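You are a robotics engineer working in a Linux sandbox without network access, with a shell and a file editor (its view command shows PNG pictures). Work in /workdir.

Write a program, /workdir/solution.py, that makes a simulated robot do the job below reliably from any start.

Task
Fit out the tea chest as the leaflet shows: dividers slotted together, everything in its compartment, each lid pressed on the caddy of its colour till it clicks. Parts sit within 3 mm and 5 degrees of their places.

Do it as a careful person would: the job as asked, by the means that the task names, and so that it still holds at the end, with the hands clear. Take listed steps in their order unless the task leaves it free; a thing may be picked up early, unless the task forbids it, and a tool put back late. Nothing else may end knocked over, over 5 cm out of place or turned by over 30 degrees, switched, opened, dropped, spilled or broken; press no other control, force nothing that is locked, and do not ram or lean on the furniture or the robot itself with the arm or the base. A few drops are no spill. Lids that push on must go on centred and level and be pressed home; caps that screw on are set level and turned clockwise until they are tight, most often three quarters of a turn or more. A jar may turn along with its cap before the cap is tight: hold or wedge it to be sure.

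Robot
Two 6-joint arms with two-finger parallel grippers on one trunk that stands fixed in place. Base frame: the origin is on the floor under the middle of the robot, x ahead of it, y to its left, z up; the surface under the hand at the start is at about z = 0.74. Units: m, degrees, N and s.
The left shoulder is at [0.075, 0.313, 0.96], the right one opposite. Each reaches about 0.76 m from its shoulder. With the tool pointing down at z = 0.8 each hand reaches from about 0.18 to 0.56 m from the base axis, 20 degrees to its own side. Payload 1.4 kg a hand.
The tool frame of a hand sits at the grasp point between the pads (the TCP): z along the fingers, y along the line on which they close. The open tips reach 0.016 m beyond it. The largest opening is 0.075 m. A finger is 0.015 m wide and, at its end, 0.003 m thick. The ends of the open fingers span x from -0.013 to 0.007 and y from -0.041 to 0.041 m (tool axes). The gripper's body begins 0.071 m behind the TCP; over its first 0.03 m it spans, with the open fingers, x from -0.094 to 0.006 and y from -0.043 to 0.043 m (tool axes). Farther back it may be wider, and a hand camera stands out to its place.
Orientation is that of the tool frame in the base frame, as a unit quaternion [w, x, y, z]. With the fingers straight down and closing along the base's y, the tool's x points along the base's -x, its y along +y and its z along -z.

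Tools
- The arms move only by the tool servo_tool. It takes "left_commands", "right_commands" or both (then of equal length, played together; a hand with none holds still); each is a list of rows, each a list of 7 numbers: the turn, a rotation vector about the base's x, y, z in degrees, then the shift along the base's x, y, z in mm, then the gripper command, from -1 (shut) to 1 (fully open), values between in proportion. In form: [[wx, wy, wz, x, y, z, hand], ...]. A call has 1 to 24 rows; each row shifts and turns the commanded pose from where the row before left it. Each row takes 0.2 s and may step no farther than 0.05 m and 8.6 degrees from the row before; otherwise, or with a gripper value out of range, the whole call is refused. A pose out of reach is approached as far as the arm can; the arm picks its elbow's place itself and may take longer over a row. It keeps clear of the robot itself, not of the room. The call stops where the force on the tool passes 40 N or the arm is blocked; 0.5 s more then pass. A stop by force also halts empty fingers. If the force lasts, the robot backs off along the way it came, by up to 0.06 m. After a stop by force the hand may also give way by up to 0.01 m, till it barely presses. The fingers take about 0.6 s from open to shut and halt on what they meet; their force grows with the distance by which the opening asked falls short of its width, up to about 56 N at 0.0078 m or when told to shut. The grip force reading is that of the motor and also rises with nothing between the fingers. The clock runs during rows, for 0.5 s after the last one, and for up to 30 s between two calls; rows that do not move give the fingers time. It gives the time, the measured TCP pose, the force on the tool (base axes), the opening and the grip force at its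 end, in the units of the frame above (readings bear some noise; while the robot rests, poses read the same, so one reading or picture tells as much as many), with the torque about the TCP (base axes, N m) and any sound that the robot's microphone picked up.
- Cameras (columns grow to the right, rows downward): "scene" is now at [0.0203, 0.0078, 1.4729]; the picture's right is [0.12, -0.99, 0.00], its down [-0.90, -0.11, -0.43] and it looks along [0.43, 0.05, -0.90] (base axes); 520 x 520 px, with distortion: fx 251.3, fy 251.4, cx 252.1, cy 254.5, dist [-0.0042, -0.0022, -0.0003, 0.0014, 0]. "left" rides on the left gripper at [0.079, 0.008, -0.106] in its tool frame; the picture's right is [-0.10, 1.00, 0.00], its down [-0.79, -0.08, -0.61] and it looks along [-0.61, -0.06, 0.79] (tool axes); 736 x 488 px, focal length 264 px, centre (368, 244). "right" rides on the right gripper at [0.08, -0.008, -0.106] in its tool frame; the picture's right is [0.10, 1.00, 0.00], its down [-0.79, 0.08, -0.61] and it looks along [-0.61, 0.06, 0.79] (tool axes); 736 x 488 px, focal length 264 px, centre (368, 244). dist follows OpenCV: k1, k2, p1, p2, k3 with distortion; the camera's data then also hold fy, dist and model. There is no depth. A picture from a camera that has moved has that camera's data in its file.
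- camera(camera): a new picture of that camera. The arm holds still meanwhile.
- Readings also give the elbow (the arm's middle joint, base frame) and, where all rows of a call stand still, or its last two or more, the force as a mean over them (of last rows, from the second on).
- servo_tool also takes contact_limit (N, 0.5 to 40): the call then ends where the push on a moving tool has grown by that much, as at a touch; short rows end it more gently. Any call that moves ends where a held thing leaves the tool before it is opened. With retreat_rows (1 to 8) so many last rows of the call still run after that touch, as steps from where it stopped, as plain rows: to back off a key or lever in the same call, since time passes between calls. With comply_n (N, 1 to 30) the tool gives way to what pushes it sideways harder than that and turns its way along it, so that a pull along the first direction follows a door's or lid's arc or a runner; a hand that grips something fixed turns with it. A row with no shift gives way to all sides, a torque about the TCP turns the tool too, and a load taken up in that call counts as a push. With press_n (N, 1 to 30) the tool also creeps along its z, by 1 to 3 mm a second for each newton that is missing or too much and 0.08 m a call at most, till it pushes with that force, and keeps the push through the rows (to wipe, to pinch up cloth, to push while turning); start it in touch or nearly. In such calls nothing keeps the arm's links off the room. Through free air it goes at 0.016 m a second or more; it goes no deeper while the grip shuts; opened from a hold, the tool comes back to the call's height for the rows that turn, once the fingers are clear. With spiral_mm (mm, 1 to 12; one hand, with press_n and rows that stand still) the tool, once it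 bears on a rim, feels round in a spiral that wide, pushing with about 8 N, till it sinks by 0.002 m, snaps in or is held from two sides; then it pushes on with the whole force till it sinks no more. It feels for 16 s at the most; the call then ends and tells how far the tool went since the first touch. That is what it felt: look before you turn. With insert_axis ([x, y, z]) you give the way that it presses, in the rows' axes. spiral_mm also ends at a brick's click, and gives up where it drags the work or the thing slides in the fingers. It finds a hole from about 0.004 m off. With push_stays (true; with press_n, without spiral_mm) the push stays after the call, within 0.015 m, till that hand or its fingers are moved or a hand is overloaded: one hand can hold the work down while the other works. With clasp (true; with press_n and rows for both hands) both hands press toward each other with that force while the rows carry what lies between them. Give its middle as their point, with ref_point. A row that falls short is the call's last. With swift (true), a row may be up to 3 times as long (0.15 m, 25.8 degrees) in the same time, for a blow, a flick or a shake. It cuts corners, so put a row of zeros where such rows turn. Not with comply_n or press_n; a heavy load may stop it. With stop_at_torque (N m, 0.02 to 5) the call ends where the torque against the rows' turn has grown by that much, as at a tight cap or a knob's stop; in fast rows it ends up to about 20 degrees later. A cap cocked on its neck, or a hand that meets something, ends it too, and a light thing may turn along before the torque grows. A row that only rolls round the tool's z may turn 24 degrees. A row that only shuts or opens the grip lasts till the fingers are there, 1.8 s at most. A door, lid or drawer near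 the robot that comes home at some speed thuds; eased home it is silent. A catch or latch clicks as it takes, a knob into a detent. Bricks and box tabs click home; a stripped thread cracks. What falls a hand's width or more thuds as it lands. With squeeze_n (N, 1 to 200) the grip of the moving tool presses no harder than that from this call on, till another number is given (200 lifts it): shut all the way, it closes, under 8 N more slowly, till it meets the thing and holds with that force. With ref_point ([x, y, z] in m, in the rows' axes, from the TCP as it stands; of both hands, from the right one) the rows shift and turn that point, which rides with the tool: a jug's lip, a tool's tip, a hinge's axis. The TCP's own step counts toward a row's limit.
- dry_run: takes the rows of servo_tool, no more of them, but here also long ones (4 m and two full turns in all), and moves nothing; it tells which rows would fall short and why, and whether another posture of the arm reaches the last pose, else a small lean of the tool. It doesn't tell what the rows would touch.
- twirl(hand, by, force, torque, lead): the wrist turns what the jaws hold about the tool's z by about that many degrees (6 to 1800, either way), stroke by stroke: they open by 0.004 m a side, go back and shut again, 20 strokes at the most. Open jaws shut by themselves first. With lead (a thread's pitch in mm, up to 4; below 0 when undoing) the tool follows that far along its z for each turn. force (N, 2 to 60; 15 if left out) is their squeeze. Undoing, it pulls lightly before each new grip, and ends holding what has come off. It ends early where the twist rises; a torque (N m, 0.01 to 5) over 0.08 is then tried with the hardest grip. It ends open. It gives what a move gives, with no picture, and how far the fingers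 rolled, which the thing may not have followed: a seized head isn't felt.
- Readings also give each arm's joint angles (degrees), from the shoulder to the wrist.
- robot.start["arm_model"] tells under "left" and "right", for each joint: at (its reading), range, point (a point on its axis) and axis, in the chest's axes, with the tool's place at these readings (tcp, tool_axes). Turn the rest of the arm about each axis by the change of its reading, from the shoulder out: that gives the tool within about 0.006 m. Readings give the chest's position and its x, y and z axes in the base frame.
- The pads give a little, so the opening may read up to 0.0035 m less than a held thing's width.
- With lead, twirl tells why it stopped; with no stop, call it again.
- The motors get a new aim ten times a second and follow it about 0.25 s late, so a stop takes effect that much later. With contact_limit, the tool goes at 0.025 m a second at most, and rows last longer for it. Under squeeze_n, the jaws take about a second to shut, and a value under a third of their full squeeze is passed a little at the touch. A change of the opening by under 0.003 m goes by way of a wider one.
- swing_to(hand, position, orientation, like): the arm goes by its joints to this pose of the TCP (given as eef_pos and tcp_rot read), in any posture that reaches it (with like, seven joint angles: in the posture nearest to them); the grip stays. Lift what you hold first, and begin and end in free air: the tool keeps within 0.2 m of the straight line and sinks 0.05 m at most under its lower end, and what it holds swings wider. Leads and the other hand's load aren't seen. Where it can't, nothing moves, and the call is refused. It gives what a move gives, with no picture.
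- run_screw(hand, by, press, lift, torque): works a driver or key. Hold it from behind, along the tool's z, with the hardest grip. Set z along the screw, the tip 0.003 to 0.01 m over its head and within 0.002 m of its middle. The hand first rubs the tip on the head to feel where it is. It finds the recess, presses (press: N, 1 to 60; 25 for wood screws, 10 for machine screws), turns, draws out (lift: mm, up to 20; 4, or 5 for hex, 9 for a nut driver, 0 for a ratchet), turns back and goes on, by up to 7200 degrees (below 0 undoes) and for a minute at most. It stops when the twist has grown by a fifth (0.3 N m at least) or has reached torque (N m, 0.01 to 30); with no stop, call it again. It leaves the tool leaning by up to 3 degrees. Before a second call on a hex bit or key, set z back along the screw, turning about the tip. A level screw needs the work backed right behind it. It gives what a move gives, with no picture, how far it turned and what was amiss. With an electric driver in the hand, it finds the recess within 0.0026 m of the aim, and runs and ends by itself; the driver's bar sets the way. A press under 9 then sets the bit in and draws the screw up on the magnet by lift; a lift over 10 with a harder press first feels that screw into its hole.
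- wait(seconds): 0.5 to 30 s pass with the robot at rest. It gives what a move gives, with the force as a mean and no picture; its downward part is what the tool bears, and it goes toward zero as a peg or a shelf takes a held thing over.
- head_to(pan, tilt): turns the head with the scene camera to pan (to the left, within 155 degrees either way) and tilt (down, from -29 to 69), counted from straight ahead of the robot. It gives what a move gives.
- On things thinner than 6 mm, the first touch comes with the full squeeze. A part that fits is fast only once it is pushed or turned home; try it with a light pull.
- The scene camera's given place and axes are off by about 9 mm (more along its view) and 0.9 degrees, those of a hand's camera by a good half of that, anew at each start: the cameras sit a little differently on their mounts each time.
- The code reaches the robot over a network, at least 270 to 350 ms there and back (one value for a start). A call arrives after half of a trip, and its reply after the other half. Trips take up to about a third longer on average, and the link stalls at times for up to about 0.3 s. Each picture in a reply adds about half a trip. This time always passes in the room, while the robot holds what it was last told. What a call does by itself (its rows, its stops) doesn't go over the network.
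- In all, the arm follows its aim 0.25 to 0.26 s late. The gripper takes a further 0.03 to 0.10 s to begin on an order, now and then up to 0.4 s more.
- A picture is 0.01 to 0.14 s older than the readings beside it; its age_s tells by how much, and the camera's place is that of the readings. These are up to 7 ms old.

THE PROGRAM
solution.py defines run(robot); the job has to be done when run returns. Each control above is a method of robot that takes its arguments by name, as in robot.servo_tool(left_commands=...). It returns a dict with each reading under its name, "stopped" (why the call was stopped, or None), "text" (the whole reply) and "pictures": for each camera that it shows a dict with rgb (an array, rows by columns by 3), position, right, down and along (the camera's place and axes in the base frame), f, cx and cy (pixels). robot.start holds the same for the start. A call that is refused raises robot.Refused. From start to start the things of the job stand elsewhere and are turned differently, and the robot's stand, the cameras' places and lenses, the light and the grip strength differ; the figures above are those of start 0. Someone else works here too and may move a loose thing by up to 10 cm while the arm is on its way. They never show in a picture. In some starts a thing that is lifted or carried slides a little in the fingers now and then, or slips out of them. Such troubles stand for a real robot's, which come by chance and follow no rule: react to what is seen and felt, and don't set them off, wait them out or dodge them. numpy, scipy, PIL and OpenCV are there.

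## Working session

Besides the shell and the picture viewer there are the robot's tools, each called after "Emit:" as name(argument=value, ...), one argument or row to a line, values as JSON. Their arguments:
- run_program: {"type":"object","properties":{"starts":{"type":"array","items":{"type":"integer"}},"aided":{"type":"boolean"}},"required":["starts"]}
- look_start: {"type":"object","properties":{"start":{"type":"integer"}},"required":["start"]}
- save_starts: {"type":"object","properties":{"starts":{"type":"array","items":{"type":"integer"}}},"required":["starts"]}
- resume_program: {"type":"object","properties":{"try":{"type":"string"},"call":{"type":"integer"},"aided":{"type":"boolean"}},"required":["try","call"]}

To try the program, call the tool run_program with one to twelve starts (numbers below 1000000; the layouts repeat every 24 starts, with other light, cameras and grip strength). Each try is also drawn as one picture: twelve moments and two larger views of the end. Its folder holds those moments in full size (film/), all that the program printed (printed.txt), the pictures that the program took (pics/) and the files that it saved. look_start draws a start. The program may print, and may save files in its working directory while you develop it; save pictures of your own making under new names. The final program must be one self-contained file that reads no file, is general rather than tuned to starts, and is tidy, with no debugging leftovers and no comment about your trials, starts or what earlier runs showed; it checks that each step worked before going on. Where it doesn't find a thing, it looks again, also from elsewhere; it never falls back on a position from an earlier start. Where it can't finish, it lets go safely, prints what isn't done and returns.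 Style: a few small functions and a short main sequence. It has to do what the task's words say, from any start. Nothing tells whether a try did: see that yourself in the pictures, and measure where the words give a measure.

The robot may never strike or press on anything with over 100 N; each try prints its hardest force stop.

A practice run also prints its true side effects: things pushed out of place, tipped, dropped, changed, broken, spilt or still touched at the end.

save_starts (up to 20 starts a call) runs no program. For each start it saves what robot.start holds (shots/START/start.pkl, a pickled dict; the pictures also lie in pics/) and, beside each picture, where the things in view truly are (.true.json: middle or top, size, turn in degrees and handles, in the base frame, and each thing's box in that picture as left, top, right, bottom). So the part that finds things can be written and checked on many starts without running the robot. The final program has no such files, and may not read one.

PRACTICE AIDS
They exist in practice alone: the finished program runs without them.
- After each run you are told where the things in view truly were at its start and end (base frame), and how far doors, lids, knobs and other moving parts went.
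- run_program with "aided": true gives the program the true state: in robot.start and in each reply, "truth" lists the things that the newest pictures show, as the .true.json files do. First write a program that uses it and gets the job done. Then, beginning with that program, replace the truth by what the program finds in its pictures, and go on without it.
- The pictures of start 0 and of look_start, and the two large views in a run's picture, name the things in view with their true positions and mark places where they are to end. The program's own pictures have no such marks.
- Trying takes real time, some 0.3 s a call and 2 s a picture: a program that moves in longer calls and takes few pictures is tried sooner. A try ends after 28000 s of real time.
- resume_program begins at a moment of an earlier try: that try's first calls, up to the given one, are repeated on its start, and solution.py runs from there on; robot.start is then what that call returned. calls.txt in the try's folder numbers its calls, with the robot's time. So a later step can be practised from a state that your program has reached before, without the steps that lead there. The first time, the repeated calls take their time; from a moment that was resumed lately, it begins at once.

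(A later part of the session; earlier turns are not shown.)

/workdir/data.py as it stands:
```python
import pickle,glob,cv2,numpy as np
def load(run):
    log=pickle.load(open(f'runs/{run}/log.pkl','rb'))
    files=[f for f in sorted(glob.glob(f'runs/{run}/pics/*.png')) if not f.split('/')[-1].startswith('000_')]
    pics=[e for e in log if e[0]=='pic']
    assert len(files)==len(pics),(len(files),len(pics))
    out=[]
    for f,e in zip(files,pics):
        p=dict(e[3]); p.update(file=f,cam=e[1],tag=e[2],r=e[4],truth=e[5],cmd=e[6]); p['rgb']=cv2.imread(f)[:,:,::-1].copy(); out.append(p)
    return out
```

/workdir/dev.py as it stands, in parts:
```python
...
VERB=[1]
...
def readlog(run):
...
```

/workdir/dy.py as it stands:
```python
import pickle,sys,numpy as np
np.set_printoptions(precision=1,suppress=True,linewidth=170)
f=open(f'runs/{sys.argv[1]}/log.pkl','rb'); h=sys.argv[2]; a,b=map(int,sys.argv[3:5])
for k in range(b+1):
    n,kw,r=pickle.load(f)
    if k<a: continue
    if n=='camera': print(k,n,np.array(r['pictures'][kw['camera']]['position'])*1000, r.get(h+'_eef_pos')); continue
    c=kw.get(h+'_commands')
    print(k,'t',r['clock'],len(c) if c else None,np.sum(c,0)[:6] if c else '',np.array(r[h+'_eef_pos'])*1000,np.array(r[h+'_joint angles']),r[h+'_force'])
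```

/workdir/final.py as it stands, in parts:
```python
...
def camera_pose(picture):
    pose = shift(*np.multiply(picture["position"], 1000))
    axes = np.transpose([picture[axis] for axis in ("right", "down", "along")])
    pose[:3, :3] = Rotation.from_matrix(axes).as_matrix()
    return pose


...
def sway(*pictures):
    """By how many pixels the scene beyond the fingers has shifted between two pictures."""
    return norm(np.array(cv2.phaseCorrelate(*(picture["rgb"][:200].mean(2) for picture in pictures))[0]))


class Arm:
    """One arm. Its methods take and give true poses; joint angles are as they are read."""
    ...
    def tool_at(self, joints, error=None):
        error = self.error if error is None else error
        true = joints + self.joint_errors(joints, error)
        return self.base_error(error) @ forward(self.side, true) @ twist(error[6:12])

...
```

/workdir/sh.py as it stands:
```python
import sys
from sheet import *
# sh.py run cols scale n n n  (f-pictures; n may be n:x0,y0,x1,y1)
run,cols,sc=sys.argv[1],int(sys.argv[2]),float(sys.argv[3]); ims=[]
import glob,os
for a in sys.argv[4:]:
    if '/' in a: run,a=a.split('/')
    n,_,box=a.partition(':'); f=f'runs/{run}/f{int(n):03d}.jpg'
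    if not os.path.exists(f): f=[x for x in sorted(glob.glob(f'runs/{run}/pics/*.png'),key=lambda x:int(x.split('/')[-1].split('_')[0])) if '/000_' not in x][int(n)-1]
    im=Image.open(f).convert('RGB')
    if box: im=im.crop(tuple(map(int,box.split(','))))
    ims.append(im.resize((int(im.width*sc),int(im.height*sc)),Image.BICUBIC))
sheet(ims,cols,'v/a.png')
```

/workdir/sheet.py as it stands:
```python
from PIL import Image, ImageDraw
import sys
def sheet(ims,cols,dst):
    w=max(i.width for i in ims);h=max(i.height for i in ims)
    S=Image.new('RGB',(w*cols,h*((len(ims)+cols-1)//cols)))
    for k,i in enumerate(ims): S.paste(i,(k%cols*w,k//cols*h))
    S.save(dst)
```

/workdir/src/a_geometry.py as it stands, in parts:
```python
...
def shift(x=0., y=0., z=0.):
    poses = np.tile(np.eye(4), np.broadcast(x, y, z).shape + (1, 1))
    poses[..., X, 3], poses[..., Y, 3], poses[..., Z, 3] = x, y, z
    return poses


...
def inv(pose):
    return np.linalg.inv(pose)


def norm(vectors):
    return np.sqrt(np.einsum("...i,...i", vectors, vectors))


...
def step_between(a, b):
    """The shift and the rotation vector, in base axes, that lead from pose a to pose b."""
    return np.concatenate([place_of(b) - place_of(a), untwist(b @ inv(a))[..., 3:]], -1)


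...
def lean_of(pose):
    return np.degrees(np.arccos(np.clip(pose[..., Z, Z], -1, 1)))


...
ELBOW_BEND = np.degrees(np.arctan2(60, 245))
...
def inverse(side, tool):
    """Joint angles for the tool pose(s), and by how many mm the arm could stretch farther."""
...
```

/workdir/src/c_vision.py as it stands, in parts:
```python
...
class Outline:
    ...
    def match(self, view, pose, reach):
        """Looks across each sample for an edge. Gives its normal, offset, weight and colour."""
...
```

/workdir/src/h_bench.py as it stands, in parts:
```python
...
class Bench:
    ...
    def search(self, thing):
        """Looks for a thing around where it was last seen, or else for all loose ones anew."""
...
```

```bash
cd /workdir && python3 -c "
import pickle
L=pickle.load(open('layouts.pkl','rb'))
for t in L[20]:
    if 'caddy' in t['name'] or 'long' in t['name']: print(t['name'],t['centre'])
"; python3 dy.py 033_start164 right 435 466 | cut -c1-170; awk '{n=substr($1,2)+0} n>=435&&n<=466' runs/033_start164/out.txt | grep -v nudge| sed -E "s/  +/ /g" | cut -c1-150
```

```text
long divider [0.538, 0.196, 0.767]
green tea caddy [0.366, -0.355, 0.775]
yellow tea caddy [0.432, -0.453, 0.778]
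red tea caddy [0.681, -0.431, 0.778]
blue tea caddy [0.76, -0.324, 0.77]
purple tea caddy [0.578, -0.289, 0.778]
green caddy lid [0.567, -0.394, 0.756]
435 camera [ 516.3 -121.5  880.8] None
436 t 700.0 13 [   8.2  -23.3  -37.7  157.3 -295.6    8.2] [ 759.1 -323.5  856.7] [-3.6 69.9  0.  41.2 10.3 81.7 -5.3] [13.5, -1.9, -1.1]
437 camera [ 628.2 -346.1  842.2] None
438 camera [ 628.1 -346.1  842.2] None
439 t 703.5 7 [ -1.5   1.   -9.9  13.4   5.  -61.3] [ 765.3 -322.9  772.5] [-1.1 85.8  0.  25.7 13.2 93.   0.2] [11.8, -0.6, -2.1]
440 t 704.8 2 [-0. -0. -0.  0.  0.  0.] [ 767.6 -323.   771.5] [-1.2 86.5  0.  25.  12.5 92.9  0.1] [13.5, -0.6, -3.6]
441 camera [ 632.2 -321.6  762. ] None
442 camera [ 632.2 -321.6  762.1] None
443 camera [ 630.4 -321.4  759.8] None
444 t 707.7 1 [-1.  -2.5 -4.7  6.8  1.4 23. ] [ 770.3 -322.7  789. ] [ 0.1 86.3  0.  22.1 14.9 98.7  2. ] [-2.8, -1.3, 1.0]
445 t 708.7 1 [ 0.2 -1.1 -0.9  1.3  1.4  3.9] [ 783.7 -320.6  827.7] [ 0.4 82.   0.  26.2  9.5 99.4  2.9] [-14.2, -1.5, 2.3]
446 t 709.8 1 [-0.5 -4.   0.1 11.8 -0.6 35.9] [ 789.2 -320.8  850. ] [ 0.4 80.8  0.  25.2  9.4 99.8  2.8] [-13.6, -1.8, 1.5]
447 t 711.3 3 [-0.  -0.8 -0.1 -6.8  0.6 21.8] [ 786.5 -320.1  889.4] [ 0.5 72.1  0.  36.4  3.7 99.8  2.8] [-18.2, -0.1, -0.3]
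448 t 712.6 2 [-0. -0.  0.  0.  0.  0.] [ 783.4 -319.8  885.8] [ 0.5 72.   0.  36.3  5.2 99.8  2.8] [-19.1, -0.4, 0.2]
449 t 714.7 4 [ -0.4   2.4   2.9  -5.6  -5.9 -27. ] [ 775.6 -321.1  838.3] [-0.1 74.4  0.  39.8  2.7 97.   1.1] [-11.5, 0.6, -0.6]
450 t 716.0 2 [ 0. -0.  0.  0.  0.  0.] [ 776.5 -321.1  840. ] [-0.1 74.4  0.  39.6  2.7 97.   1.1] [-11.2, 1.2, -0.3]
451 camera [ 644.9 -313.4  815.9] None
452 camera [ 645.  -313.5  815.9] None
453 t 719.1 5 [  0.9  -0.4   7.1   0.9  -3.9 -43.9] [ 782.9 -326.5  808.3] [-2.3 79.5  0.  37.2 -1.1 88.3 -2.5] [5.8, 0.4, 1.0]
454 t 720.4 2 [0. 0. 0. 0. 0. 0.] [ 780.5 -326.2  804.2] [-2.3 79.1  0.  38.7 -2.  88.3 -2.5] [-1.0, 0.5, 0.4]
455 camera [ 649.3 -334.8  778.5] None
456 camera [ 649.3 -334.8  778.5] None
457 t 722.6 1 [ 0.3  0.8 -0.6 -4.4  2.9 -8.5] [ 777.6 -323.5  803.5] [-2.1 77.6  0.  42.2 -4.2 88.6 -1.8] [10.7, 0.3, -2.3]
458 t 723.7 1 [-0.1  1.1 -0.3 -3.   0.6 -7.7] [ 774.8 -325.1  792.2] [-2.2 78.9  0.  40.9 -2.6 88.7 -1.9] [-14.7, 0.2, 2.5]
459 t 725.4 4 [  0.2   0.5  -0.3  -3.5   2.2 -25.6] [ 770.8 -323.1  770. ] [-1.9 80.7  0.  41.8 -4.6 89.3 -1.6] [-11.3, 0.0, 4.4]
460 t 726.5 1 [-0.  -0.9  0.1  2.4 -0.5  4.1] [ 771.8 -323.4  771.3] [-2.  80.7  0.  41.7 -4.8 89.2 -1.7] [-1.1, -0.2, 1.8]
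461 t 727.6 1 [-0.  -0.5  0.1  1.6 -0.3  3. ] [ 772.9 -325.4  773.2] [-2.1 80.7  0.  41.8 -5.4 89.1 -1.7] [12.2, -1.7, -0.1]
462 t 729.6 2 [0. 0. 0. 0. 0. 0.] [ 774.4 -323.9  773. ] [-2.  81.2  0.  41.  -5.3 89.4 -1.7] [-1.7, 0.2, 1.9]
463 t 735.4 24 [  -0.1   -0.5   39.1 -325.4  355.9   78.6] [445.2  30.3 842.2] [ 41.5  30.6   0.  123.4 -36.1  93.    0.6] [-5.3, -3.0, -0.6]
464 t 737.1 4 [  0.   -0.    0.   -1.   -0.1 -50.5] [445.7  32.2 794.4] [ 41.7  39.9   0.  123.6 -46.   93.1   0.6] [-0.4, -0.3, 0.0]
465 t 738.2 1 [ 0.4 -0.6  0.1  2.7  0.6  4.1] [447.6  32.2 796.7] [ 41.6  39.9   0.  123.6 -46.7  93.1   0.5] [-0.1, -0.3, -1.0]
466 t 740.3 6 [  0.4  -0.7   0.5   3.3   2.4 -20.5] [450.5  33.4 777.3] [ 41.3  44.4   0.  122.8 -50.9  92.7   0.2] [-0.9, -0.5, 0.4]
[435 p169 t695] chest right [ 2.27 0.36 0.69 0.08 -0.3 -0.06] q 0.88 shown 0.49
[435 p169 t695] standing red caddy [25.42 -0.04 7.9 0.01 0.04 43.87] q 0.92 0.65 shown 0.56
[435 p169 t695] TRUTH stowed red caddy [25.42 -0.04 7.9 0.01 0.04 43.87] []
[435 p169 t695] DONE red caddy at y = 0 mm 2 2.59
[435 p169 t695] PLAN [('blue caddy', 'left', inf), ('blue caddy', 'right', 30.6)]
[436 p169 t700] move right 12 miss [ 0.67 1.01 5.32 0.07 -0.76 -0.13] F [13.5, -1.9, -1.1]
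[438 p171 t700] sight blue caddy [ 3.64 0.92 -5.08 -0.09 -0.23 3.01] q 0.94 0.88 shown 0.55
[438 p171 t700] take blue caddy right 34.86 tilt 64.98 65.00 at [ 785.36 -314.5 738.35 -0.13 0.04 5.77]
[440 p171 t704] move right 6 miss [ -5.97 -2.25 -26.46 0.27 2.38 0.03] F [13.5, -0.6, -3.6]
[443 p174 t704] ROCK right [-1.26 86.21 25.67 12.01 92.94 0.11] [np.float64(61.0), np.float64(0.3)]
[443 p174 t704] sight blue caddy [21.51 -0.98 -3.32 -0.04 0.29 -5.82] q 0.80 0.76 shown 0.90
[446 p174 t709] SETBACK something holds the right hand up
[448 p174 t712] move right 2 miss [ 1.27 0.96 21.23 0.02 -1.92 -0. ] F [-19.1, -0.4, 0.2]
[448 p174 t712] PLAN [('blue caddy', 'left', inf), ('blue caddy', 'right', 53.4)]
[450 p174 t716] move right 3 miss [ -1.31 1.8 -26.03 0.15 1.74 -0.12] F [-11.2, 1.2, -0.3]
[452 p176 t716] sight blue caddy [-17.19 -0.62 2.42 -0.15 -0.06 3.95] q 0.92 0.81 shown 0.58
[452 p176 t716] take blue caddy right 37.43 tilt 69.73 70.00 at [ 789.67 -316.1 737.45 -0.34 0.25 -4.64]
[454 p176 t720] move right 4 miss [ 3.99 -1.51 10.3 -0.3 -0.89 -0. ] F [-1.0, 0.5, 0.4]
[456 p178 t720] sight blue caddy [-2.39 -0.03 -0.97 0.12 0.18 -0.72] q 0.82 0.86 shown 0.87
[459 p178 t725] move right 3 miss [-2.48 -0.48 -6.08 0.09 1.09 -0.26] F [-11.3, 0.0, 4.4]
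[462 p178 t729] gripped blue caddy 41.10 [ 0.69 -1.26 -2.83 -0. 0.01 -0.32]
[462 p178 t729] destination False [451.01 55.74 740. 0. 0. 40. ] tilt 69.99 margin 34.38
[464 p178 t737] move right 27 miss [-2. -1.67 -8.09 -0.47 0.83 -0.26] F [-0.4, -0.3, 0.0]
[466 p178 t740] lean right miss [ 1.65 0.38 2.5 0.06 -0.15 0.18] F [-0.9, -0.5, 0.4] [-0.06, 0.04, -0.02]
```

```bash
cd /workdir && cat > ue.py <<'E'
from dev import *
VERB[0]=0
L=pickle.load(open('layouts.pkl','rb'))
def rows(run):
    txt=open(f'runs/{run}/out.txt').read(); log=readlog(run); k=int(run.split('start')[1])%24
    class R: start=log[0][2]
    a=Arm(R,'right',-1); m=re.search(r'error right \[([^\]]*)\] \[([^\]]*)\] \[([^\]]*)\]',txt); a.error=np.array(m[1].split(),float)
    out=[]; seen=set(); lines=txt.split('\n')
    for i,l in enumerate(lines):
        m=re.match(r'\[(\d+) p\d+ t\d+\] take (\w+) caddy right .* at \[([^\]]*)\]',l)
        if not m: continue
        T=[t for t in L[k] if t['name']==m[2]+' tea caddy' and t['tilt']<3]
        if not T: continue
        true=np.array(T[0]['centre'])*1000-[0,0,30]; p=np.array(m[3].split(),float)[:3]
        if run=='038_start188' and int(m[1])>460 and m[2]=='blue': true=np.array([782,-316,740.])
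        if norm(p-true)>45: continue
        obs=[(int(m[1]),p)]
        for l2 in lines[i+1:i+7]:
            m2=re.match(r'\[(\d+) p\d+ t\d+\]\s+sight \w+ caddy \[([^\]]*)\]',l2)
            if m2: obs.append((int(m2[1]),p+np.array(m2[2].split(),float)[:3])); break
        for n,p in obs:
            rd=camera_pose(log[n][2]['pictures']['right'])@inv(a.given_mount); q=inverse(-1,rd)[0]
            tt=shift(*true-p)@a.tool_at(q); out.append((n,q,rd,tt,p-true))
    return out
if __name__=='__main__':
  np.set_printoptions(precision=1)
  for run in sys.argv[1:]:
    for n,q,rd,tt,off in sorted(rows(run),key=lambda r:-r[1][2]):
        qt,sl=inverse(-1,tt)
        print(n,q[1:4],'tilt %d'%(180-lean_of(rd)),'dq',(qt-q)[1:4],'dx',step_between(rd,tt)[[0,2,4]],'off',off[[0,2]])
    print()
E
timeout 300 python3 ue.py 038_start188 033_start164 038_start187 | sed -E 's/  +/ /g'
```

```text
324 [32.3 98. 37.3] tilt 12 dq [-5.8 7.8 -9.4] dx [ 0.1 8.3 -7.4] off [16.8 -1.7]
322 [31.3 95.7 40.8] tilt 12 dq [-5.9 7.8 -9.3] dx [ 0.4 8.1 -7.4] off [16.4 -1.5]
551 [49.9 69.7 38.5] tilt 22 dq [ -7.1 11.7 -11.7] dx [ 0.4 12.4 -7. ] off [13.5 -2.3]
549 [53.1 58.1 47.8] tilt 20 dq [ -8.4 14.2 -12.8] dx [-1. 11.7 -7. ] off [14.6 -2.3]
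370 [67.4 47.9 23.6] tilt 41 dq [-10.5 19.5 -15.8] dx [-10.4 20.6 -6.9] off [20.2 -3.2]
535 [66.1 41.2 28.2] tilt 44 dq [-12.6 23.3 -17.3] dx [-14.1 21.4 -6.7] off [21.4 -2.6]
366 [65.8 41. 34.8] tilt 38 dq [-12.2 22.4 -17. ] dx [-11. 18.6 -6.9] off [21.2 -2. ]
479 [66.9 40.7 30.2] tilt 42 dq [-12.5 23.4 -17.6] dx [-12.6 19.6 -6.7] off [20.8 -1.9]
444 [79.3 40.3 -0.6] tilt 61 dq [-13.1 25.8 -19.1] dx [-24.2 28.5 -6.5] off [24.8 -5.2]
441 [67.1 39.8 31.2] tilt 42 dq [-13.2 24.6 -17.9] dx [-14.9 20.3 -6.7] off [22.9 -2.4]
483 [85. 31.6 1.1] tilt 62 dq [-18.1 36.1 -24.5] dx [-34.1 29.9 -6.5] off [34.6 -6.3]
539 [85.4 31.6 1.9] tilt 61 dq [-18.1 36.3 -24.6] dx [-33.9 29.8 -6.5] off [34.9 -6.6]

345 [ 19.1 129.3 -5.7] tilt 37 dq [-5.3 6.2 -8.1] dx [-3.8 19.2 -7.3] off [16.5 -0.8]
343 [ 16.5 128.2 -2.4] tilt 37 dq [-5.4 6.1 -7.8] dx [-3.3 19.3 -7.4] off [15.8 -0.7]
498 [50.5 68.4 38.7] tilt 22 dq [ -7.9 13.3 -12.4] dx [-3.7 11.2 -6.9] off [17.4 -0.5]
496 [48.6 68.2 40.4] tilt 22 dq [ -8.1 13.3 -12.2] dx [-4.2 11.7 -6.9] off [17.6 -0.7]
394 [65.9 49.4 22.7] tilt 42 dq [-10.3 19.1 -15.5] dx [-11.1 19.9 -6.9] off [21.4 -1.2]
438 [69.7 41.5 10.3] tilt 58 dq [-13.1 24.7 -18. ] dx [-22.7 25.5 -6.4] off [25.4 -1.6]
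452 [73.8 40.5 2.3] tilt 63 dq [-14.4 27.8 -19.9] dx [-27.9 27.2 -6.5] off [29.7 -2.5]
456 [78.6 39.6 -2.3] tilt 64 dq [-13.7 27. -19.7] dx [-26. 28.6 -6.4] off [27.3 -3.5]
391 [67.9 39.2 35.1] tilt 37 dq [-13. 24.6 -18.3] dx [-13. 16.5 -6.9] off [24.3 0.5]
443 [85.6 27.7 11.6] tilt 55 dq [-22. 43.9 -28.5] dx [-41.8 27.4 -6.5] off [46.9 -5. ]

349 [52.1 66. 27.6] tilt 34 dq [ 4.3 -6.7 7.3] dx [ 4.7 -13.3 3.9] off [-6.5 2.1]
347 [51.8 61.6 32.2] tilt 34 dq [ 4.5 -7. 7.3] dx [ 4.9 -13.3 3.9] off [-6.9 2. ]
265 [68.9 50.6 -4.2] tilt 64 dq [ 6.6 -12. 10.6] dx [ 5.9 -23.2 4.4] off [-4.6 0.8]
276 [70.8 45.7 0.5] tilt 63 dq [ 7.9 -14.8 12.2] dx [ 4.6 -22.1 4.4] off [-4. 0.7]
262 [65.6 42.8 18.1] tilt 53 dq [ 7.8 -13.9 11.2] dx [ 2. -20.5 4.5] off [-3.3 1.6]
311 [65.8 42.2 18.3] tilt 53 dq [ 9. -16.5 12.6] dx [ -1.4 -20. 5.1] off [-1.6 0.7]
273 [65.7 42. 19.1] tilt 53 dq [ 8.3 -14.9 11.9] dx [ 1.8 -20.3 4.4] off [-3.4 1.7]
314 [74.7 41.6 -6.7] tilt 70 dq [ 10.2 -19.7 14.7] dx [ 2.6 -24. 5.2] off [-0.9 -0.3]
```

```bash
cd /workdir && cat > uf.py <<'E'
from ue import *
np.set_printoptions(precision=1)
A=[];Y_=[];names=[]
for d in sorted(glob.glob('runs/0[23]*_start*')):
    run=d[5:]
    if not os.path.exists(d+'/out.txt'): continue
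    txt=open(d+'/out.txt').read(); k=int(run.split('start')[1])%24
    ld=[t for t in L[k] if t['name']=='long divider']
    if not ld: continue
    cx=ld[0]['centre'][0]*1000+25.5
    for n in('left','right'):
        m=re.search(r'error %s \[([^\]]*)\] \[([^\]]*)\] \[([^\]]*)\]'%n,txt)
        if not m: continue
        e=np.array(m[1].split(),float); c=float(m[3].split()[0])
        if len(e)!=18: continue
        A.append([1,e[1],e[2],e[3],e[4],e[5],e[16]]); Y_.append(e[12]-(c-cx)); names.append((k,n[0],run))
A=np.array(A);Y_=np.array(Y_)
for cols in ([0,3],[0,1,2,3],[0,1,2,3,4,5,6]):
    w=np.linalg.lstsq(A[:,cols],Y_,rcond=None)[0]; print(cols,w.round(2).tolist(),(Y_-A[:,cols]@w).std(),len(Y_))
w=np.linalg.lstsq(A[:,[0,3]],Y_,rcond=None)[0]
for k in range(24):
    print(k,*[(n,[(round(a[3],1),round(y),round(y-a[[0,3]]@w)) for a,y,nm in zip(A,Y_,names) if nm[:2]==(k,n)][:2]) for n in 'lr'])
E
timeout 300 python3 uf.py | sed 's/np.float64//g'
```

```text
[0, 3] [-0.03, 4.34] 2.151414705946637 122
[0, 1, 2, 3] [0.63, -0.61, 4.5, 4.15] 1.8568740217648245 122
[0, 1, 2, 3, 4, 5, 6] [2.35, 1.1, 4.49, 4.16, -1.09, -0.12, 1.99] 1.3084676752681077 122
0 ('l', [((-0.7), -2, 2), ((-0.9), -3, 1)]) ('r', [((5.1), 21, -2), ((5.5), 19, -5)])
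1 ('l', [((3.3), 14, 0), ((3.0), 13, 0)]) ('r', [((1.5), 7, 0), ((1.3), 7, 1)])
2 ('l', [((1.6), 6, -1), ((1.8), 7, -1)]) ('r', [((0.9), 6, 2), ((0.8), 4, 0)])
3 ('l', [((2.2), 9, 0), ((2.3), 10, -1)]) ('r', [((-1.7), -6, 1), ((-1.8), -7, 1)])
4 ('l', [((1.9), 9, 1), ((1.8), 9, 1)]) ('r', [((0.7), 2, -1), ((0.7), 2, -1)])
5 ('l', [((2.6), 12, 1), ((2.7), 13, 1)]) ('r', [((1.8), 9, 1), ((1.7), 8, 1)])
6 ('l', [((0.1), 0, -1), ((0.2), 1, 0)]) ('r', [((0.0), 3, 3), ((0.2), 3, 2)])
7 ('l', [((2.6), 14, 2)]) ('r', [((4.3), 16, -3)])
8 ('l', [((1.9), 9, 1), ((1.9), 9, 1)]) ('r', [((0.5), 4, 2), ((0.5), 5, 3)])
9 ('l', [((1.9), 4, -4)]) ('r', [((2.1), 11, 2)])
10 ('l', [((-1.8), -7, 1), ((-1.9), -7, 1)]) ('r', [((-2.2), -8, 1), ((-2.3), -7, 3)])
11 ('l', [((1.0), 5, 1)]) ('r', [((1.0), 5, 1)])
12 ('l', [((-5.4), -25, -1), ((-5.3), -24, -1)]) ('r', [((-0.7), -4, -1), ((-1.0), -7, -3)])
13 ('l', [((-4.4), -21, -2), ((-4.7), -22, -1)]) ('r', [((0.3), 1, 0), ((0.3), 1, -1)])
14 ('l', [((-0.1), 1, 2)]) ('r', [((1.4), 6, 0)])
15 ('l', [((4.4), 19, 0), ((4.2), 18, 0)]) ('r', [((2.6), 12, 1), ((2.6), 13, 2)])
16 ('l', [((2.9), 13, 1), ((2.9), 15, 2)]) ('r', [((3.7), 17, 1), ((3.6), 16, 1)])
17 ('l', [((1.3), 10, 5)]) ('r', [((-0.1), 0, 0)])
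18 ('l', [((-0.2), 0, 1)]) ('r', [((0.1), 1, 1)])
19 ('l', [((-2.6), -19, -7), ((-2.9), -21, -8)]) ('r', [((4.6), 19, -1), ((4.8), 19, -2)])
20 ('l', [((1.2), 7, 1), ((1.0), 5, 1)]) ('r', [((-6.6), -28, 1), ((-6.7), -26, 3)])
21 ('l', [((3.5), 13, -2)]) ('r', [((-1.3), -2, 3)])
22 ('l', [((-5.5), -24, 0), ((-5.2), -23, 0)]) ('r', [((2.9), 10, -2), ((3.0), 10, -3)])
23 ('l', [((-0.0), -2, -1), ((-0.3), -2, -1)]) ('r', [((-2.3), -8, 2), ((-2.2), -9, 1)])
```

```bash
cd /workdir && cp -r src old/src_038 && grep -n "STRETCHED\|ELBOW_BEND\|\[0\]\[2\]\|inverse(\|:, 2\]" src/*.py | cut -c1-170; sed -n 1,60p src/a_geometry.py
```

```text
src/a_geometry.py:128:ELBOW_BEND = np.degrees(np.arctan2(60, 245))
src/a_geometry.py:161:def inverse(side, tool):
src/a_geometry.py:176:    bend += np.radians(ELBOW_BEND)
src/d_arm.py:18:STRETCHED = 50.
src/d_arm.py:55:        self.joints, self.tried = inverse(side, tool_reading(robot.start, name))[0], []
src/d_arm.py:68:        joints = inverse(self.side, reading)[0]
src/d_arm.py:77:        out = np.sin(np.radians(np.cumsum(joints[..., 1:4], -1) - [0, ELBOW_BEND, 0]))
src/d_arm.py:95:        true, slack = inverse(self.side, tool)
src/d_arm.py:98:        return joints, np.minimum(np.minimum(room, slack - 2), joints[..., 2] - ELBOW_BEND - 6)
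src/d_arm.py:199:        return shift(*self.inward(tool) * 12 * ramp(self.joints_for(tool)[0][2], 42, 26)) @ tool
src/d_arm.py:280:        while len(pictures) < (6 if self.joints[2] < STRETCHED else 1):
src/g_plan.py:146:            costs += 8 * ramp(arm.joints_for(tools)[0][:, 2], STRETCHED - 5, STRETCHED - 20)
"""Fits out the tea chest: dividers, caddies, lids, then the jars and the carton.

Lengths are in mm, angles in degrees, and a pose is a 4 x 4 matrix in the base frame.
The arms' readings are only roughly true, so each arm is first calibrated against the
chest, and every grasp and placement is then aimed from pictures of the hand cameras.
"""
import contextlib
import copy
import itertools

import cv2
import numpy as np
from scipy.optimize import least_squares
from scipy.spatial.transform import Rotation

cv2.setNumThreads(1)
X, Y, Z = 0, 1, 2
RANDOM = np.random.default_rng(1)


class Setback(Exception):
    """A step did not work out and has to be planned anew."""


def attempt(step, *arguments):
    """Takes a step, and tells whether it went through."""
    try:
        step(*arguments)
    except Setback as setback:
        LOG('SETBACK', setback)
        print(f"Setback: {setback}.")
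        return False
    return True


def persist(step, *arguments):
    return any(attempt(step, *arguments) for _ in range(3))


# ---------------------------------------------------------------- geometry

def shift(x=0., y=0., z=0.):
    poses = np.tile(np.eye(4), np.broadcast(x, y, z).shape + (1, 1))
    poses[..., X, 3], poses[..., Y, 3], poses[..., Z, 3] = x, y, z
    return poses


def turn(axis, angle):
    angle = np.radians(angle)
    a, b = (axis + 1) % 3, (axis + 2) % 3
    poses = np.tile(np.eye(4), angle.shape + (1, 1))
    poses[..., a, a] = poses[..., b, b] = np.cos(angle)
    poses[..., b, a], poses[..., a, b] = np.sin(angle), -np.sin(angle)
    return poses


def twist(vector):
    """The pose(s) of a shift and a rotation vector, given as six numbers."""
    vector = np.array(vector, float)
    poses = shift(*vector[..., :3].T)
```

```bash
cd /workdir && cat > ug.py <<'E'
from dev import *
VERB[0]=0
L=pickle.load(open('layouts.pkl','rb'))
def rows(run,n):
    txt=open(f'runs/{run}/out.txt').read(); k=int(run.split('start')[1])%24
    m=re.search(r'error %s \[([^\]]*)\] \[([^\]]*)\] \[([^\]]*)\]'%n,txt)
    if not m: return []
    e=np.array(m[1].split(),float)
    if len(e)!=18 or abs(e[3])<2: return []
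    log=readlog(run)
    class R: start=log[0][2]
    s=1 if n=='left' else -1
    a=Arm(R,n,s); out=[]; lines=txt.split('\n')
    for i,l in enumerate(lines):
        m=re.match(r'\[(\d+) p\d+ t\d+\] take (\w+) (caddy|lid|jar|carton) %s .* at \[([^\]]*)\]'%n,l)
        if not m: continue
        for l2 in lines[i+1:i+7]:
            m2=re.match(r'\[(\d+) p\d+ t\d+\]\s+sight \w+ \w+ \[([^\]]*)\]',l2)
            if m2:
                q=[inverse(s,camera_pose(log[int(x[1])][2]['pictures'][n])@inv(a.given_mount))[0] for x in (m,m2)]
                d=np.array(m2[2].split(),float)[:3]; b=np.radians(-s*q[1][0])
                if min(q[0][2],q[1][2])<46: out.append((run,n,e[3],q[0],q[1],d@[np.cos(b),np.sin(b),0],d[2]))
                break
    return out
D=[r for d in sorted(glob.glob('runs/0[23]*_start*')) if os.path.exists(d+'/out.txt') for n in('left','right') for r in rows(d[5:],n)]
pickle.dump(D,open('v/ug.pkl','wb'))
def short(e,q,c):
    t=q[2]-ELBOW_BEND; f=c*abs(e)*np.cos(np.radians(q[0])); return 516*(np.cos(np.radians(t/2))-np.cos(np.radians(np.hypot(t,f/t)/2)))
for run,n,e,q0,q1,dr,dz in sorted(D,key=lambda r:r[2]):
    print(run,n[0],'e %.1f q %.0f %.0f  seen %.1f %.1f'%(e,q0[2],q1[2],dr,dz),' model',*['%.1f'%(short(e,q1,c)-short(e,q0,c)) for c in (80,95,107)])
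E
timeout 500 python3 ug.py
```

```text
033_start164 r e -6.7 q 39 49  seen -2.9 -1.7  model -4.1 -5.8 -7.3
033_start164 r e -6.7 q 42 28  seen 21.5 -3.3  model 21.4 30.0 37.9
033_start164 r e -6.7 q 40 40  seen -2.4 -1.0  model 0.5 0.8 1.0
033_start164 r e -6.7 q 43 62  seen 2.3 0.2  model -4.2 -5.9 -7.5
038_start188 r e -6.6 q 41 48  seen -1.0 -1.2  model -2.6 -3.6 -4.6
038_start188 r e -6.6 q 40 40  seen 2.0 -2.8  model -0.3 -0.4 -0.5
038_start188 r e -6.6 q 41 32  seen 13.8 -4.5  model 9.6 13.5 17.1
038_start188 r e -6.6 q 41 32  seen 13.5 -3.9  model 9.9 14.0 17.7
038_start188 r e -6.6 q 43 62  seen -1.7 -1.7  model -4.1 -5.8 -7.4
024_start140 r e -6.6 q 34 41  seen 4.0 7.2  model -6.0 -8.4 -10.7
024_start140 r e -6.6 q 41 57  seen -3.4 -0.5  model -4.0 -5.7 -7.2
024_start140 r e -6.6 q 33 47  seen 3.5 -4.0  model -9.7 -13.6 -17.2
024_start140 r e -6.6 q 37 40  seen -1.1 -2.5  model -2.1 -3.0 -3.8
024_start140 r e -6.6 q 38 53  seen 3.7 2.1  model -5.7 -8.1 -10.3
024_start140 r e -6.6 q 45 56  seen -0.4 -0.2  model -2.3 -3.3 -4.2
024_start140 r e -6.6 q 45 51  seen 0.4 -1.0  model -1.6 -2.2 -2.8
021_start70 l e -5.5 q 45 52  seen 1.0 -0.8  model -0.6 -0.9 -1.1
021_start60 l e -5.4 q 43 51  seen -1.7 0.4  model -1.5 -2.1 -2.7
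033_start132 l e -5.3 q 38 49  seen -2.8 -0.3  model -2.9 -4.2 -5.3
023_start94 l e -5.2 q 42 44  seen 1.0 0.2  model -0.1 -0.2 -0.2
023_start94 l e -5.2 q 37 40  seen -0.3 1.8  model -0.2 -0.3 -0.4
023_start94 l e -5.2 q 44 50  seen 0.4 -0.4  model -0.7 -1.0 -1.2
023_start94 l e -5.2 q 44 38  seen 1.6 -0.1  model 1.6 2.3 2.9
038_start181 l e -4.7 q 44 51  seen -0.8 0.4  model -1.0 -1.5 -1.8
038_start181 l e -4.7 q 40 38  seen 2.9 0.6  model 0.4 0.6 0.8
024_start133 l e -4.4 q 33 55  seen 1.9 4.7  model -5.0 -7.0 -8.9
023_start115 l e -2.9 q 41 48  seen -1.4 0.7  model -0.5 -0.7 -0.8
038_start187 l e -2.7 q 39 45  seen -1.5 0.5  model -0.5 -0.8 -1.0
038_start187 l e -2.7 q 36 53  seen -0.7 0.3  model -1.2 -1.8 -2.2
033_start139 l e -2.7 q 44 47  seen -1.1 1.0  model -0.2 -0.2 -0.3
033_start139 l e -2.7 q 46 49  seen -0.1 0.1  model -0.1 -0.2 -0.3
021_start91 l e -2.6 q 41 47  seen -5.0 1.4  model -0.4 -0.5 -0.6
021_start91 l e -2.6 q 44 52  seen -0.9 0.4  model -0.4 -0.5 -0.7
021_start95 r e -2.4 q 38 38  seen -0.2 -0.1  model -0.0 -0.0 -0.0
021_start95 r e -2.4 q 36 33  seen 0.4 -0.2  model 0.4 0.6 0.7
036_start191 r e -2.3 q 41 25  seen 2.2 0.7  model 4.1 5.8 7.3
038_start202 r e -2.3 q 41 32  seen 1.7 -1.4  model 1.2 1.7 2.1
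038_start202 r e -2.3 q 51 39  seen 0.4 0.3  model 0.5 0.7 0.9
020_start47 r e -2.3 q 35 44  seen -0.1 0.4  model -0.7 -0.9 -1.2
033_start130 r e -2.2 q 39 27  seen -0.6 0.6  model 2.8 3.9 5.0
033_start130 r e -2.2 q 41 55  seen 0.1 0.1  model -0.5 -0.6 -0.8
033_start130 r e -2.2 q 45 51  seen 0.1 0.9  model -0.2 -0.3 -0.4
036_start215 r e -2.2 q 37 30  seen 1.1 0.0  model 1.1 1.5 1.9
023_start119 r e -2.2 q 35 54  seen -0.6 0.4  model -0.8 -1.2 -1.5
023_start119 r e -2.2 q 33 30  seen 0.4 1.2  model 0.6 0.9 1.2
020_start71 r e -2.2 q 38 41  seen 0.1 0.1  model -0.2 -0.3 -0.4
038_start239 r e -2.1 q 52 36  seen 0.4 0.2  model 0.6 0.8 1.0
038_start239 r e -2.1 q 40 27  seen 0.2 -2.0  model 2.2 3.1 3.9
024_start143 r e -2.1 q 53 38  seen 0.3 0.1  model 0.5 0.7 0.9
024_start143 r e -2.1 q 33 42  seen 0.2 0.1  model -0.9 -1.2 -1.6
023_start105 r e 2.1 q 43 40  seen 0.3 -0.8  model 0.1 0.2 0.3
023_start105 r e 2.1 q 36 40  seen -0.0 0.0  model -0.3 -0.5 -0.6
023_start105 r e 2.1 q 45 47  seen -0.1 -0.7  model -0.1 -0.1 -0.1
022_start51 l e 2.2 q 53 45  seen 0.3 -2.2  model 0.1 0.1 0.2
033_start123 l e 2.3 q 42 47  seen 0.2 -0.1  model -0.2 -0.3 -0.4
038_start183 r e 2.4 q 54 43  seen 1.0 -0.1  model 0.3 0.5 0.6
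038_start183 r e 2.4 q 40 44  seen 1.0 -1.2  model -0.2 -0.3 -0.4
021_start87 r e 2.6 q 36 41  seen -0.8 -0.0  model -0.5 -0.7 -0.9
021_start87 r e 2.6 q 43 42  seen -1.2 -0.2  model 0.1 0.1 0.1
023_start111 r e 2.6 q 39 41  seen -0.4 -0.4  model -0.2 -0.2 -0.3
023_start111 r e 2.6 q 43 42  seen -2.3 -0.8  model 0.1 0.1 0.1
033_start135 r e 2.6 q 40 42  seen -0.1 0.2  model -0.1 -0.2 -0.2
033_start135 r e 2.6 q 43 43  seen 0.4 -0.7  model -0.0 -0.0 -0.0
024_start127 l e 2.6 q 42 52  seen -0.7 0.4  model -0.5 -0.7 -0.9
022_start53 l e 2.6 q 37 40  seen -1.7 0.1  model -0.3 -0.4 -0.5
033_start125 l e 2.7 q 41 45  seen -0.6 -0.3  model -0.3 -0.4 -0.5
033_start125 l e 2.7 q 41 44  seen 0.1 -0.6  model -0.2 -0.2 -0.3
021_start70 r e 2.9 q 55 45  seen 0.8 -0.1  model 0.5 0.7 0.9
024_start136 l e 2.9 q 43 44  seen -0.6 -0.7  model -0.2 -0.2 -0.3
024_start141 l e 3.5 q 37 43  seen 0.6 -0.4  model -0.1 -0.1 -0.1
024_start141 l e 3.5 q 49 43  seen 1.1 -0.6  model 0.5 0.7 0.9
024_start141 l e 3.5 q 35 51  seen -3.7 -0.5  model -2.2 -3.1 -3.9
038_start184 r e 3.6 q 41 36  seen 2.7 -0.3  model 1.2 1.7 2.2
024_start136 r e 3.7 q 34 49  seen 0.3 2.2  model -2.9 -4.1 -5.2
024_start136 r e 3.7 q 36 48  seen -6.8 -6.1  model -2.0 -2.9 -3.7
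024_start127 r e 4.3 q 38 36  seen 1.1 -0.4  model 0.6 0.8 1.0
024_start127 r e 4.3 q 38 46  seen -1.7 -1.4  model -1.4 -2.0 -2.6
024_start127 r e 4.3 q 40 38  seen -0.4 -0.1  model 0.1 0.2 0.2
021_start91 r e 4.6 q 43 42  seen -1.3 -0.2  model 0.3 0.4 0.5
033_start139 r e 4.7 q 41 40  seen -0.4 -0.5  model 0.3 0.5 0.6
033_start139 r e 4.7 q 44 46  seen 0.3 -0.3  model -0.4 -0.5 -0.7
038_start187 r e 4.8 q 43 51  seen -1.0 -0.8  model -1.0 -1.4 -1.8
038_start187 r e 4.8 q 42 46  seen -0.5 -1.0  model -0.6 -0.8 -1.1
038_start187 r e 4.8 q 42 42  seen 0.5 -1.0  model 0.2 0.2 0.3
038_start187 r e 4.8 q 40 46  seen -1.3 -1.1  model -1.1 -1.6 -2.1
023_start115 r e 4.8 q 36 37  seen -1.5 -1.1  model -0.4 -0.5 -0.7
023_start115 r e 4.8 q 44 44  seen 1.1 -0.0  model 0.0 0.1 0.1
```

```bash
cd /workdir && python3 sh.py 033_start164 3 1.3 172:200,0,560,330 173:200,0,560,330 174:200,0,560,330; for d in runs/033_* runs/038_*; do grep -h ROCK $d/out.txt | sed -E "s/np.float64//g; s/  +/ /g; s/^/$(basename $d) /" | cut -c1-150; done
```

```text
033_start132 [42 p21 t85] ROCK left [ 0.22 50.2 37.85 71.38 88.83 17.11] [(11.4), (0.1)]
033_start164 [391 p157 t629] ROCK right [-11.08 68.19 37.17 36.36 91.49 -0.83] [(51.7), (22.2), (0.2)]
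033_start164 [443 p174 t704] ROCK right [-1.26 86.21 25.67 12.01 92.94 0.11] [(61.0), (0.3)]
033_start164 [540 p205 t851] ROCK right [-10.18 60.06 46.76 45.93 78.35 -20.2 ] [(8.3), (0.1)]
033_start164 [634 p228 t1012] ROCK right [25.74 63.06 43.66 39.85 84.56 -8.19] [(15.1), (0.2)]
038_start176 [369 p145 t570] ROCK right [-20.2 64.5 44.45 25.88 86.42 -4.74] [(3.5), (0.1)]
038_start187 [29 p15 t52] ROCK right [ 9.2 53.82 42.34 69.81 87.22 10.96] [(5.9), (0.0)]
038_start187 [818 p253 t1274] ROCK left [ 8.28 67.86 39.72 26.51 84.58 -4.69] [(1.8), (0.0)]
038_start188 [64 p33 t119] ROCK right [ 0.41 42.7 49.24 51.81 92.41 14.95] [(6.7), (0.3)]
038_start188 [461 p163 t768] ROCK right [ -8.75 48.17 39.22 60.11 85.1 -20.64] [(3.8), (0.1)]
038_start188 [530 p194 t885] ROCK right [ 3.04 53.44 33.59 63.19 76.53 -14.28] [(34.0), (4.5), (0.0)]
038_start188 [575 p209 t960] ROCK right [17.54 64.61 39.29 54.05 93.16 2.69] [(3.5), (0.1)]
038_start188 [947 p323 t1585] ROCK right [ 1.87 51.37 41.47 51.64 83.73 -0.31] [(2.0), (0.0)]
038_start202 [266 p113 t427] ROCK right [ 4.12 80.78 31.47 6.71 110.53 10.11] [(1.6), (0.1)]
```

View /workdir/v/a.png

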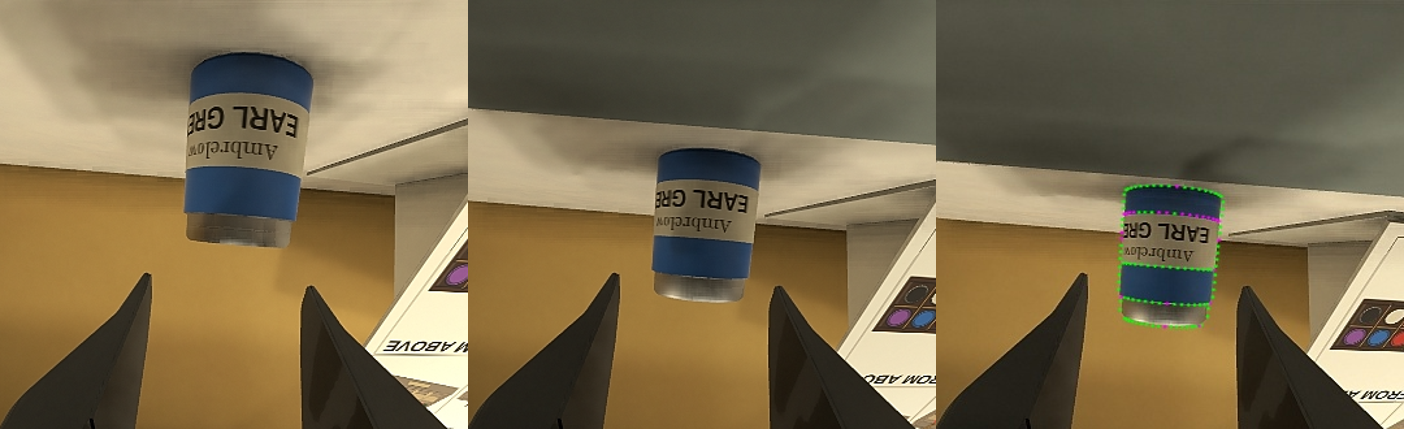

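```bash
cd /workdir && cat > uh.py <<'E'
from dev import *
def sway2(*ims):
    a,b=(cv2.GaussianBlur(im[:200].mean(2),(0,0),2) for im in ims)
    slope=np.hypot(*np.gradient(a))
    return np.sum(abs(a-b)*slope**2)/np.sum(slope**3)
R=[]
for run in sys.argv[1:]:
    log=readlog(run)
    for i in range(len(log)-1):
        a,b=log[i],log[i+1]
        if a[0]==b[0]=='camera' and a[1]==b[1] and 'file' in b[2]:
            ims=[cv2.imread(x[2]['file']) for x in(a,b)]
            R.append((sway(*[{'rgb':x} for x in ims]),sway2(*ims),run,i))
R.sort(key=lambda r:-r[1])
for r in R[:32]: print('%.1f %.2f %s %d'%r)
print(len(R),np.percentile([r[1] for r in R],[10,50,70,80,90]))
E
timeout 300 python3 uh.py 033_start164 038_start188 038_start187 038_start202 038_start176 033_start132 | paste - - 
```

```text
0.5 3.66 038_start188 390	0.3 3.61 033_start164 411
51.7 3.38 033_start164 388	8.3 3.36 033_start164 538
22.2 3.13 033_start164 389	34.0 3.07 038_start188 527
0.6 2.98 033_start132 608	0.3 2.84 033_start164 442
15.1 2.84 033_start164 632	11.4 2.81 033_start132 40
3.8 2.80 038_start188 459	0.3 2.78 033_start164 349
61.0 2.52 033_start164 441	6.7 2.44 038_start188 62
3.5 2.43 038_start188 573	4.5 2.38 038_start188 528
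5.9 2.20 038_start187 27	3.5 2.11 038_start176 367
1.6 2.02 038_start202 264	1.3 1.97 038_start176 210
1.3 1.79 033_start164 505	0.0 1.73 038_start188 911
0.1 1.70 038_start188 482	2.0 1.50 038_start188 945
0.1 1.41 033_start132 558	1.8 1.29 038_start187 816
0.0 1.27 038_start187 561	0.1 1.26 033_start132 113
0.1 1.25 038_start176 297	0.1 1.19 038_start202 688
0.0 1.18 038_start187 275	0.0 1.12 033_start164 825
342 [0.11 0.37 0.61 0.78 1.05]	
```

```bash
cd /workdir && cat mock.py | sed -n 8,60p; cat m_far_tail.py; cat ed.py
```

```text
    def pose(s,n,r=None):
        r=r or s.r; w,x,y,z=r[n+'_tcp_rot']; p=shift(*np.multiply(r[n+'_eef_pos'],1000)); p[:3,:3]=Rotation.from_quat([x,y,z,w]).as_matrix(); return p
    def servo_tool(s,**kw):
        s.calls+=1
        for n in('left','right'):
            rows=kw.get(n+'_commands')
            if rows is None: continue
            assert 1<=len(rows)<=24; p=s.pose(n); s.rows+=len(rows)
            for r in rows:
                r=np.array(r); assert norm(r[:3])<=8.6 and norm(r[3:6])<=50 and abs(r[6])<=1,r
                p=stepped(p,np.r_[r[3:6],r[:3]])
            x,y,z,w=Rotation.from_matrix(p[:3,:3]).as_quat(); s.r=dict(s.r); s.r[n+'_tcp_rot']=[w,x,y,z]; s.r[n+'_eef_pos']=list(place_of(p)/1000); s.r[n+'_grip_width']=((r[6]+1)*37.5 or s.width(n))/1000
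        return s.r
    def camera(s,camera):
        s.pics+=1; p=dict(s.start['pictures'][camera])
        if camera!='scene': T=s.pose(camera)@s.mount[camera]; p.update(position=place_of(T)/1000,right=T[:3,0],down=T[:3,1],along=T[:3,2])
        return dict(s.r,pictures={camera:p})
class FakeFit:
    def __init__(s,view,edges_of,start,pivot,spread,solids=()):
        Outline(view,edges_of,start,solids); s.pose=start; s.offset=np.zeros(6); s.spread=np.full(6,.1); s.shown=s.support=s.tint=s.quality=1.
class Switch:
    def __init__(s,run): s.r=Replay(run); s.start=s.r.start; s.Refused=s.r.Refused
    def __getattr__(s,name):
        def call(**kw):
            import dev
            try: return getattr(s.r,name)(**kw)
            except End: s.r=Mock(s.start,s.r.last); dev.Fit=FakeFit; dev.FRICTION[:]=0; print('== mock'); return getattr(s.r,name)(**kw)
        return call
if __name__=='__main__':
    import dev; exec(open(sys.argv[1]).read(),dev.__dict__); dev.run(Switch(sys.argv[2]))
FakeFit.found=lambda s:True


def run(robot):
    bench = Bench(robot)
    persist(bench.get_to_know)
    lid = max((p for p in bench.parts if p.kind == "lid" and p.pose is not None), key=lambda p: norm((place_of(p.pose) - shoulder(-1))[:2]))
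    slot = next(s for s in bench.slots if s.suits(lid))
    global helpers
    all_helpers = helpers
    helpers = lambda *a: [{p: s for p, s in g.items() if p.kind == "jar"} for g in all_helpers(*a)]
    for _ in range(9):
        LOG('LID', lid.pose is not None and (untwist(lid.pose), norm((place_of(lid.pose) - shoulder(-1))[:2])), [(t['name'], t['centre']) for t in _last[0].get('truth') or [] if 'lid' in t['name']])
        attempt(advance, bench, slot)
        if lid.pose is not None and lid.pose[X, 3] < 600 and not bench.arms[1].load:
            break
    persist(withdraw, bench)
def sub(f,*pairs):
    s=open(f).read()
    for a,b in zip(pairs[::2],pairs[1::2]):
        if isinstance(a,tuple):
            i=s.index(a[0]); j=s.index(a[1],i) if a[1] else len(s); s=s[:i]+b+s[j:]
        else:
            assert s.count(a)==1,(f,a,s.count(a)); s=s.replace(a,b)
    open(f,'w').write(s)
```

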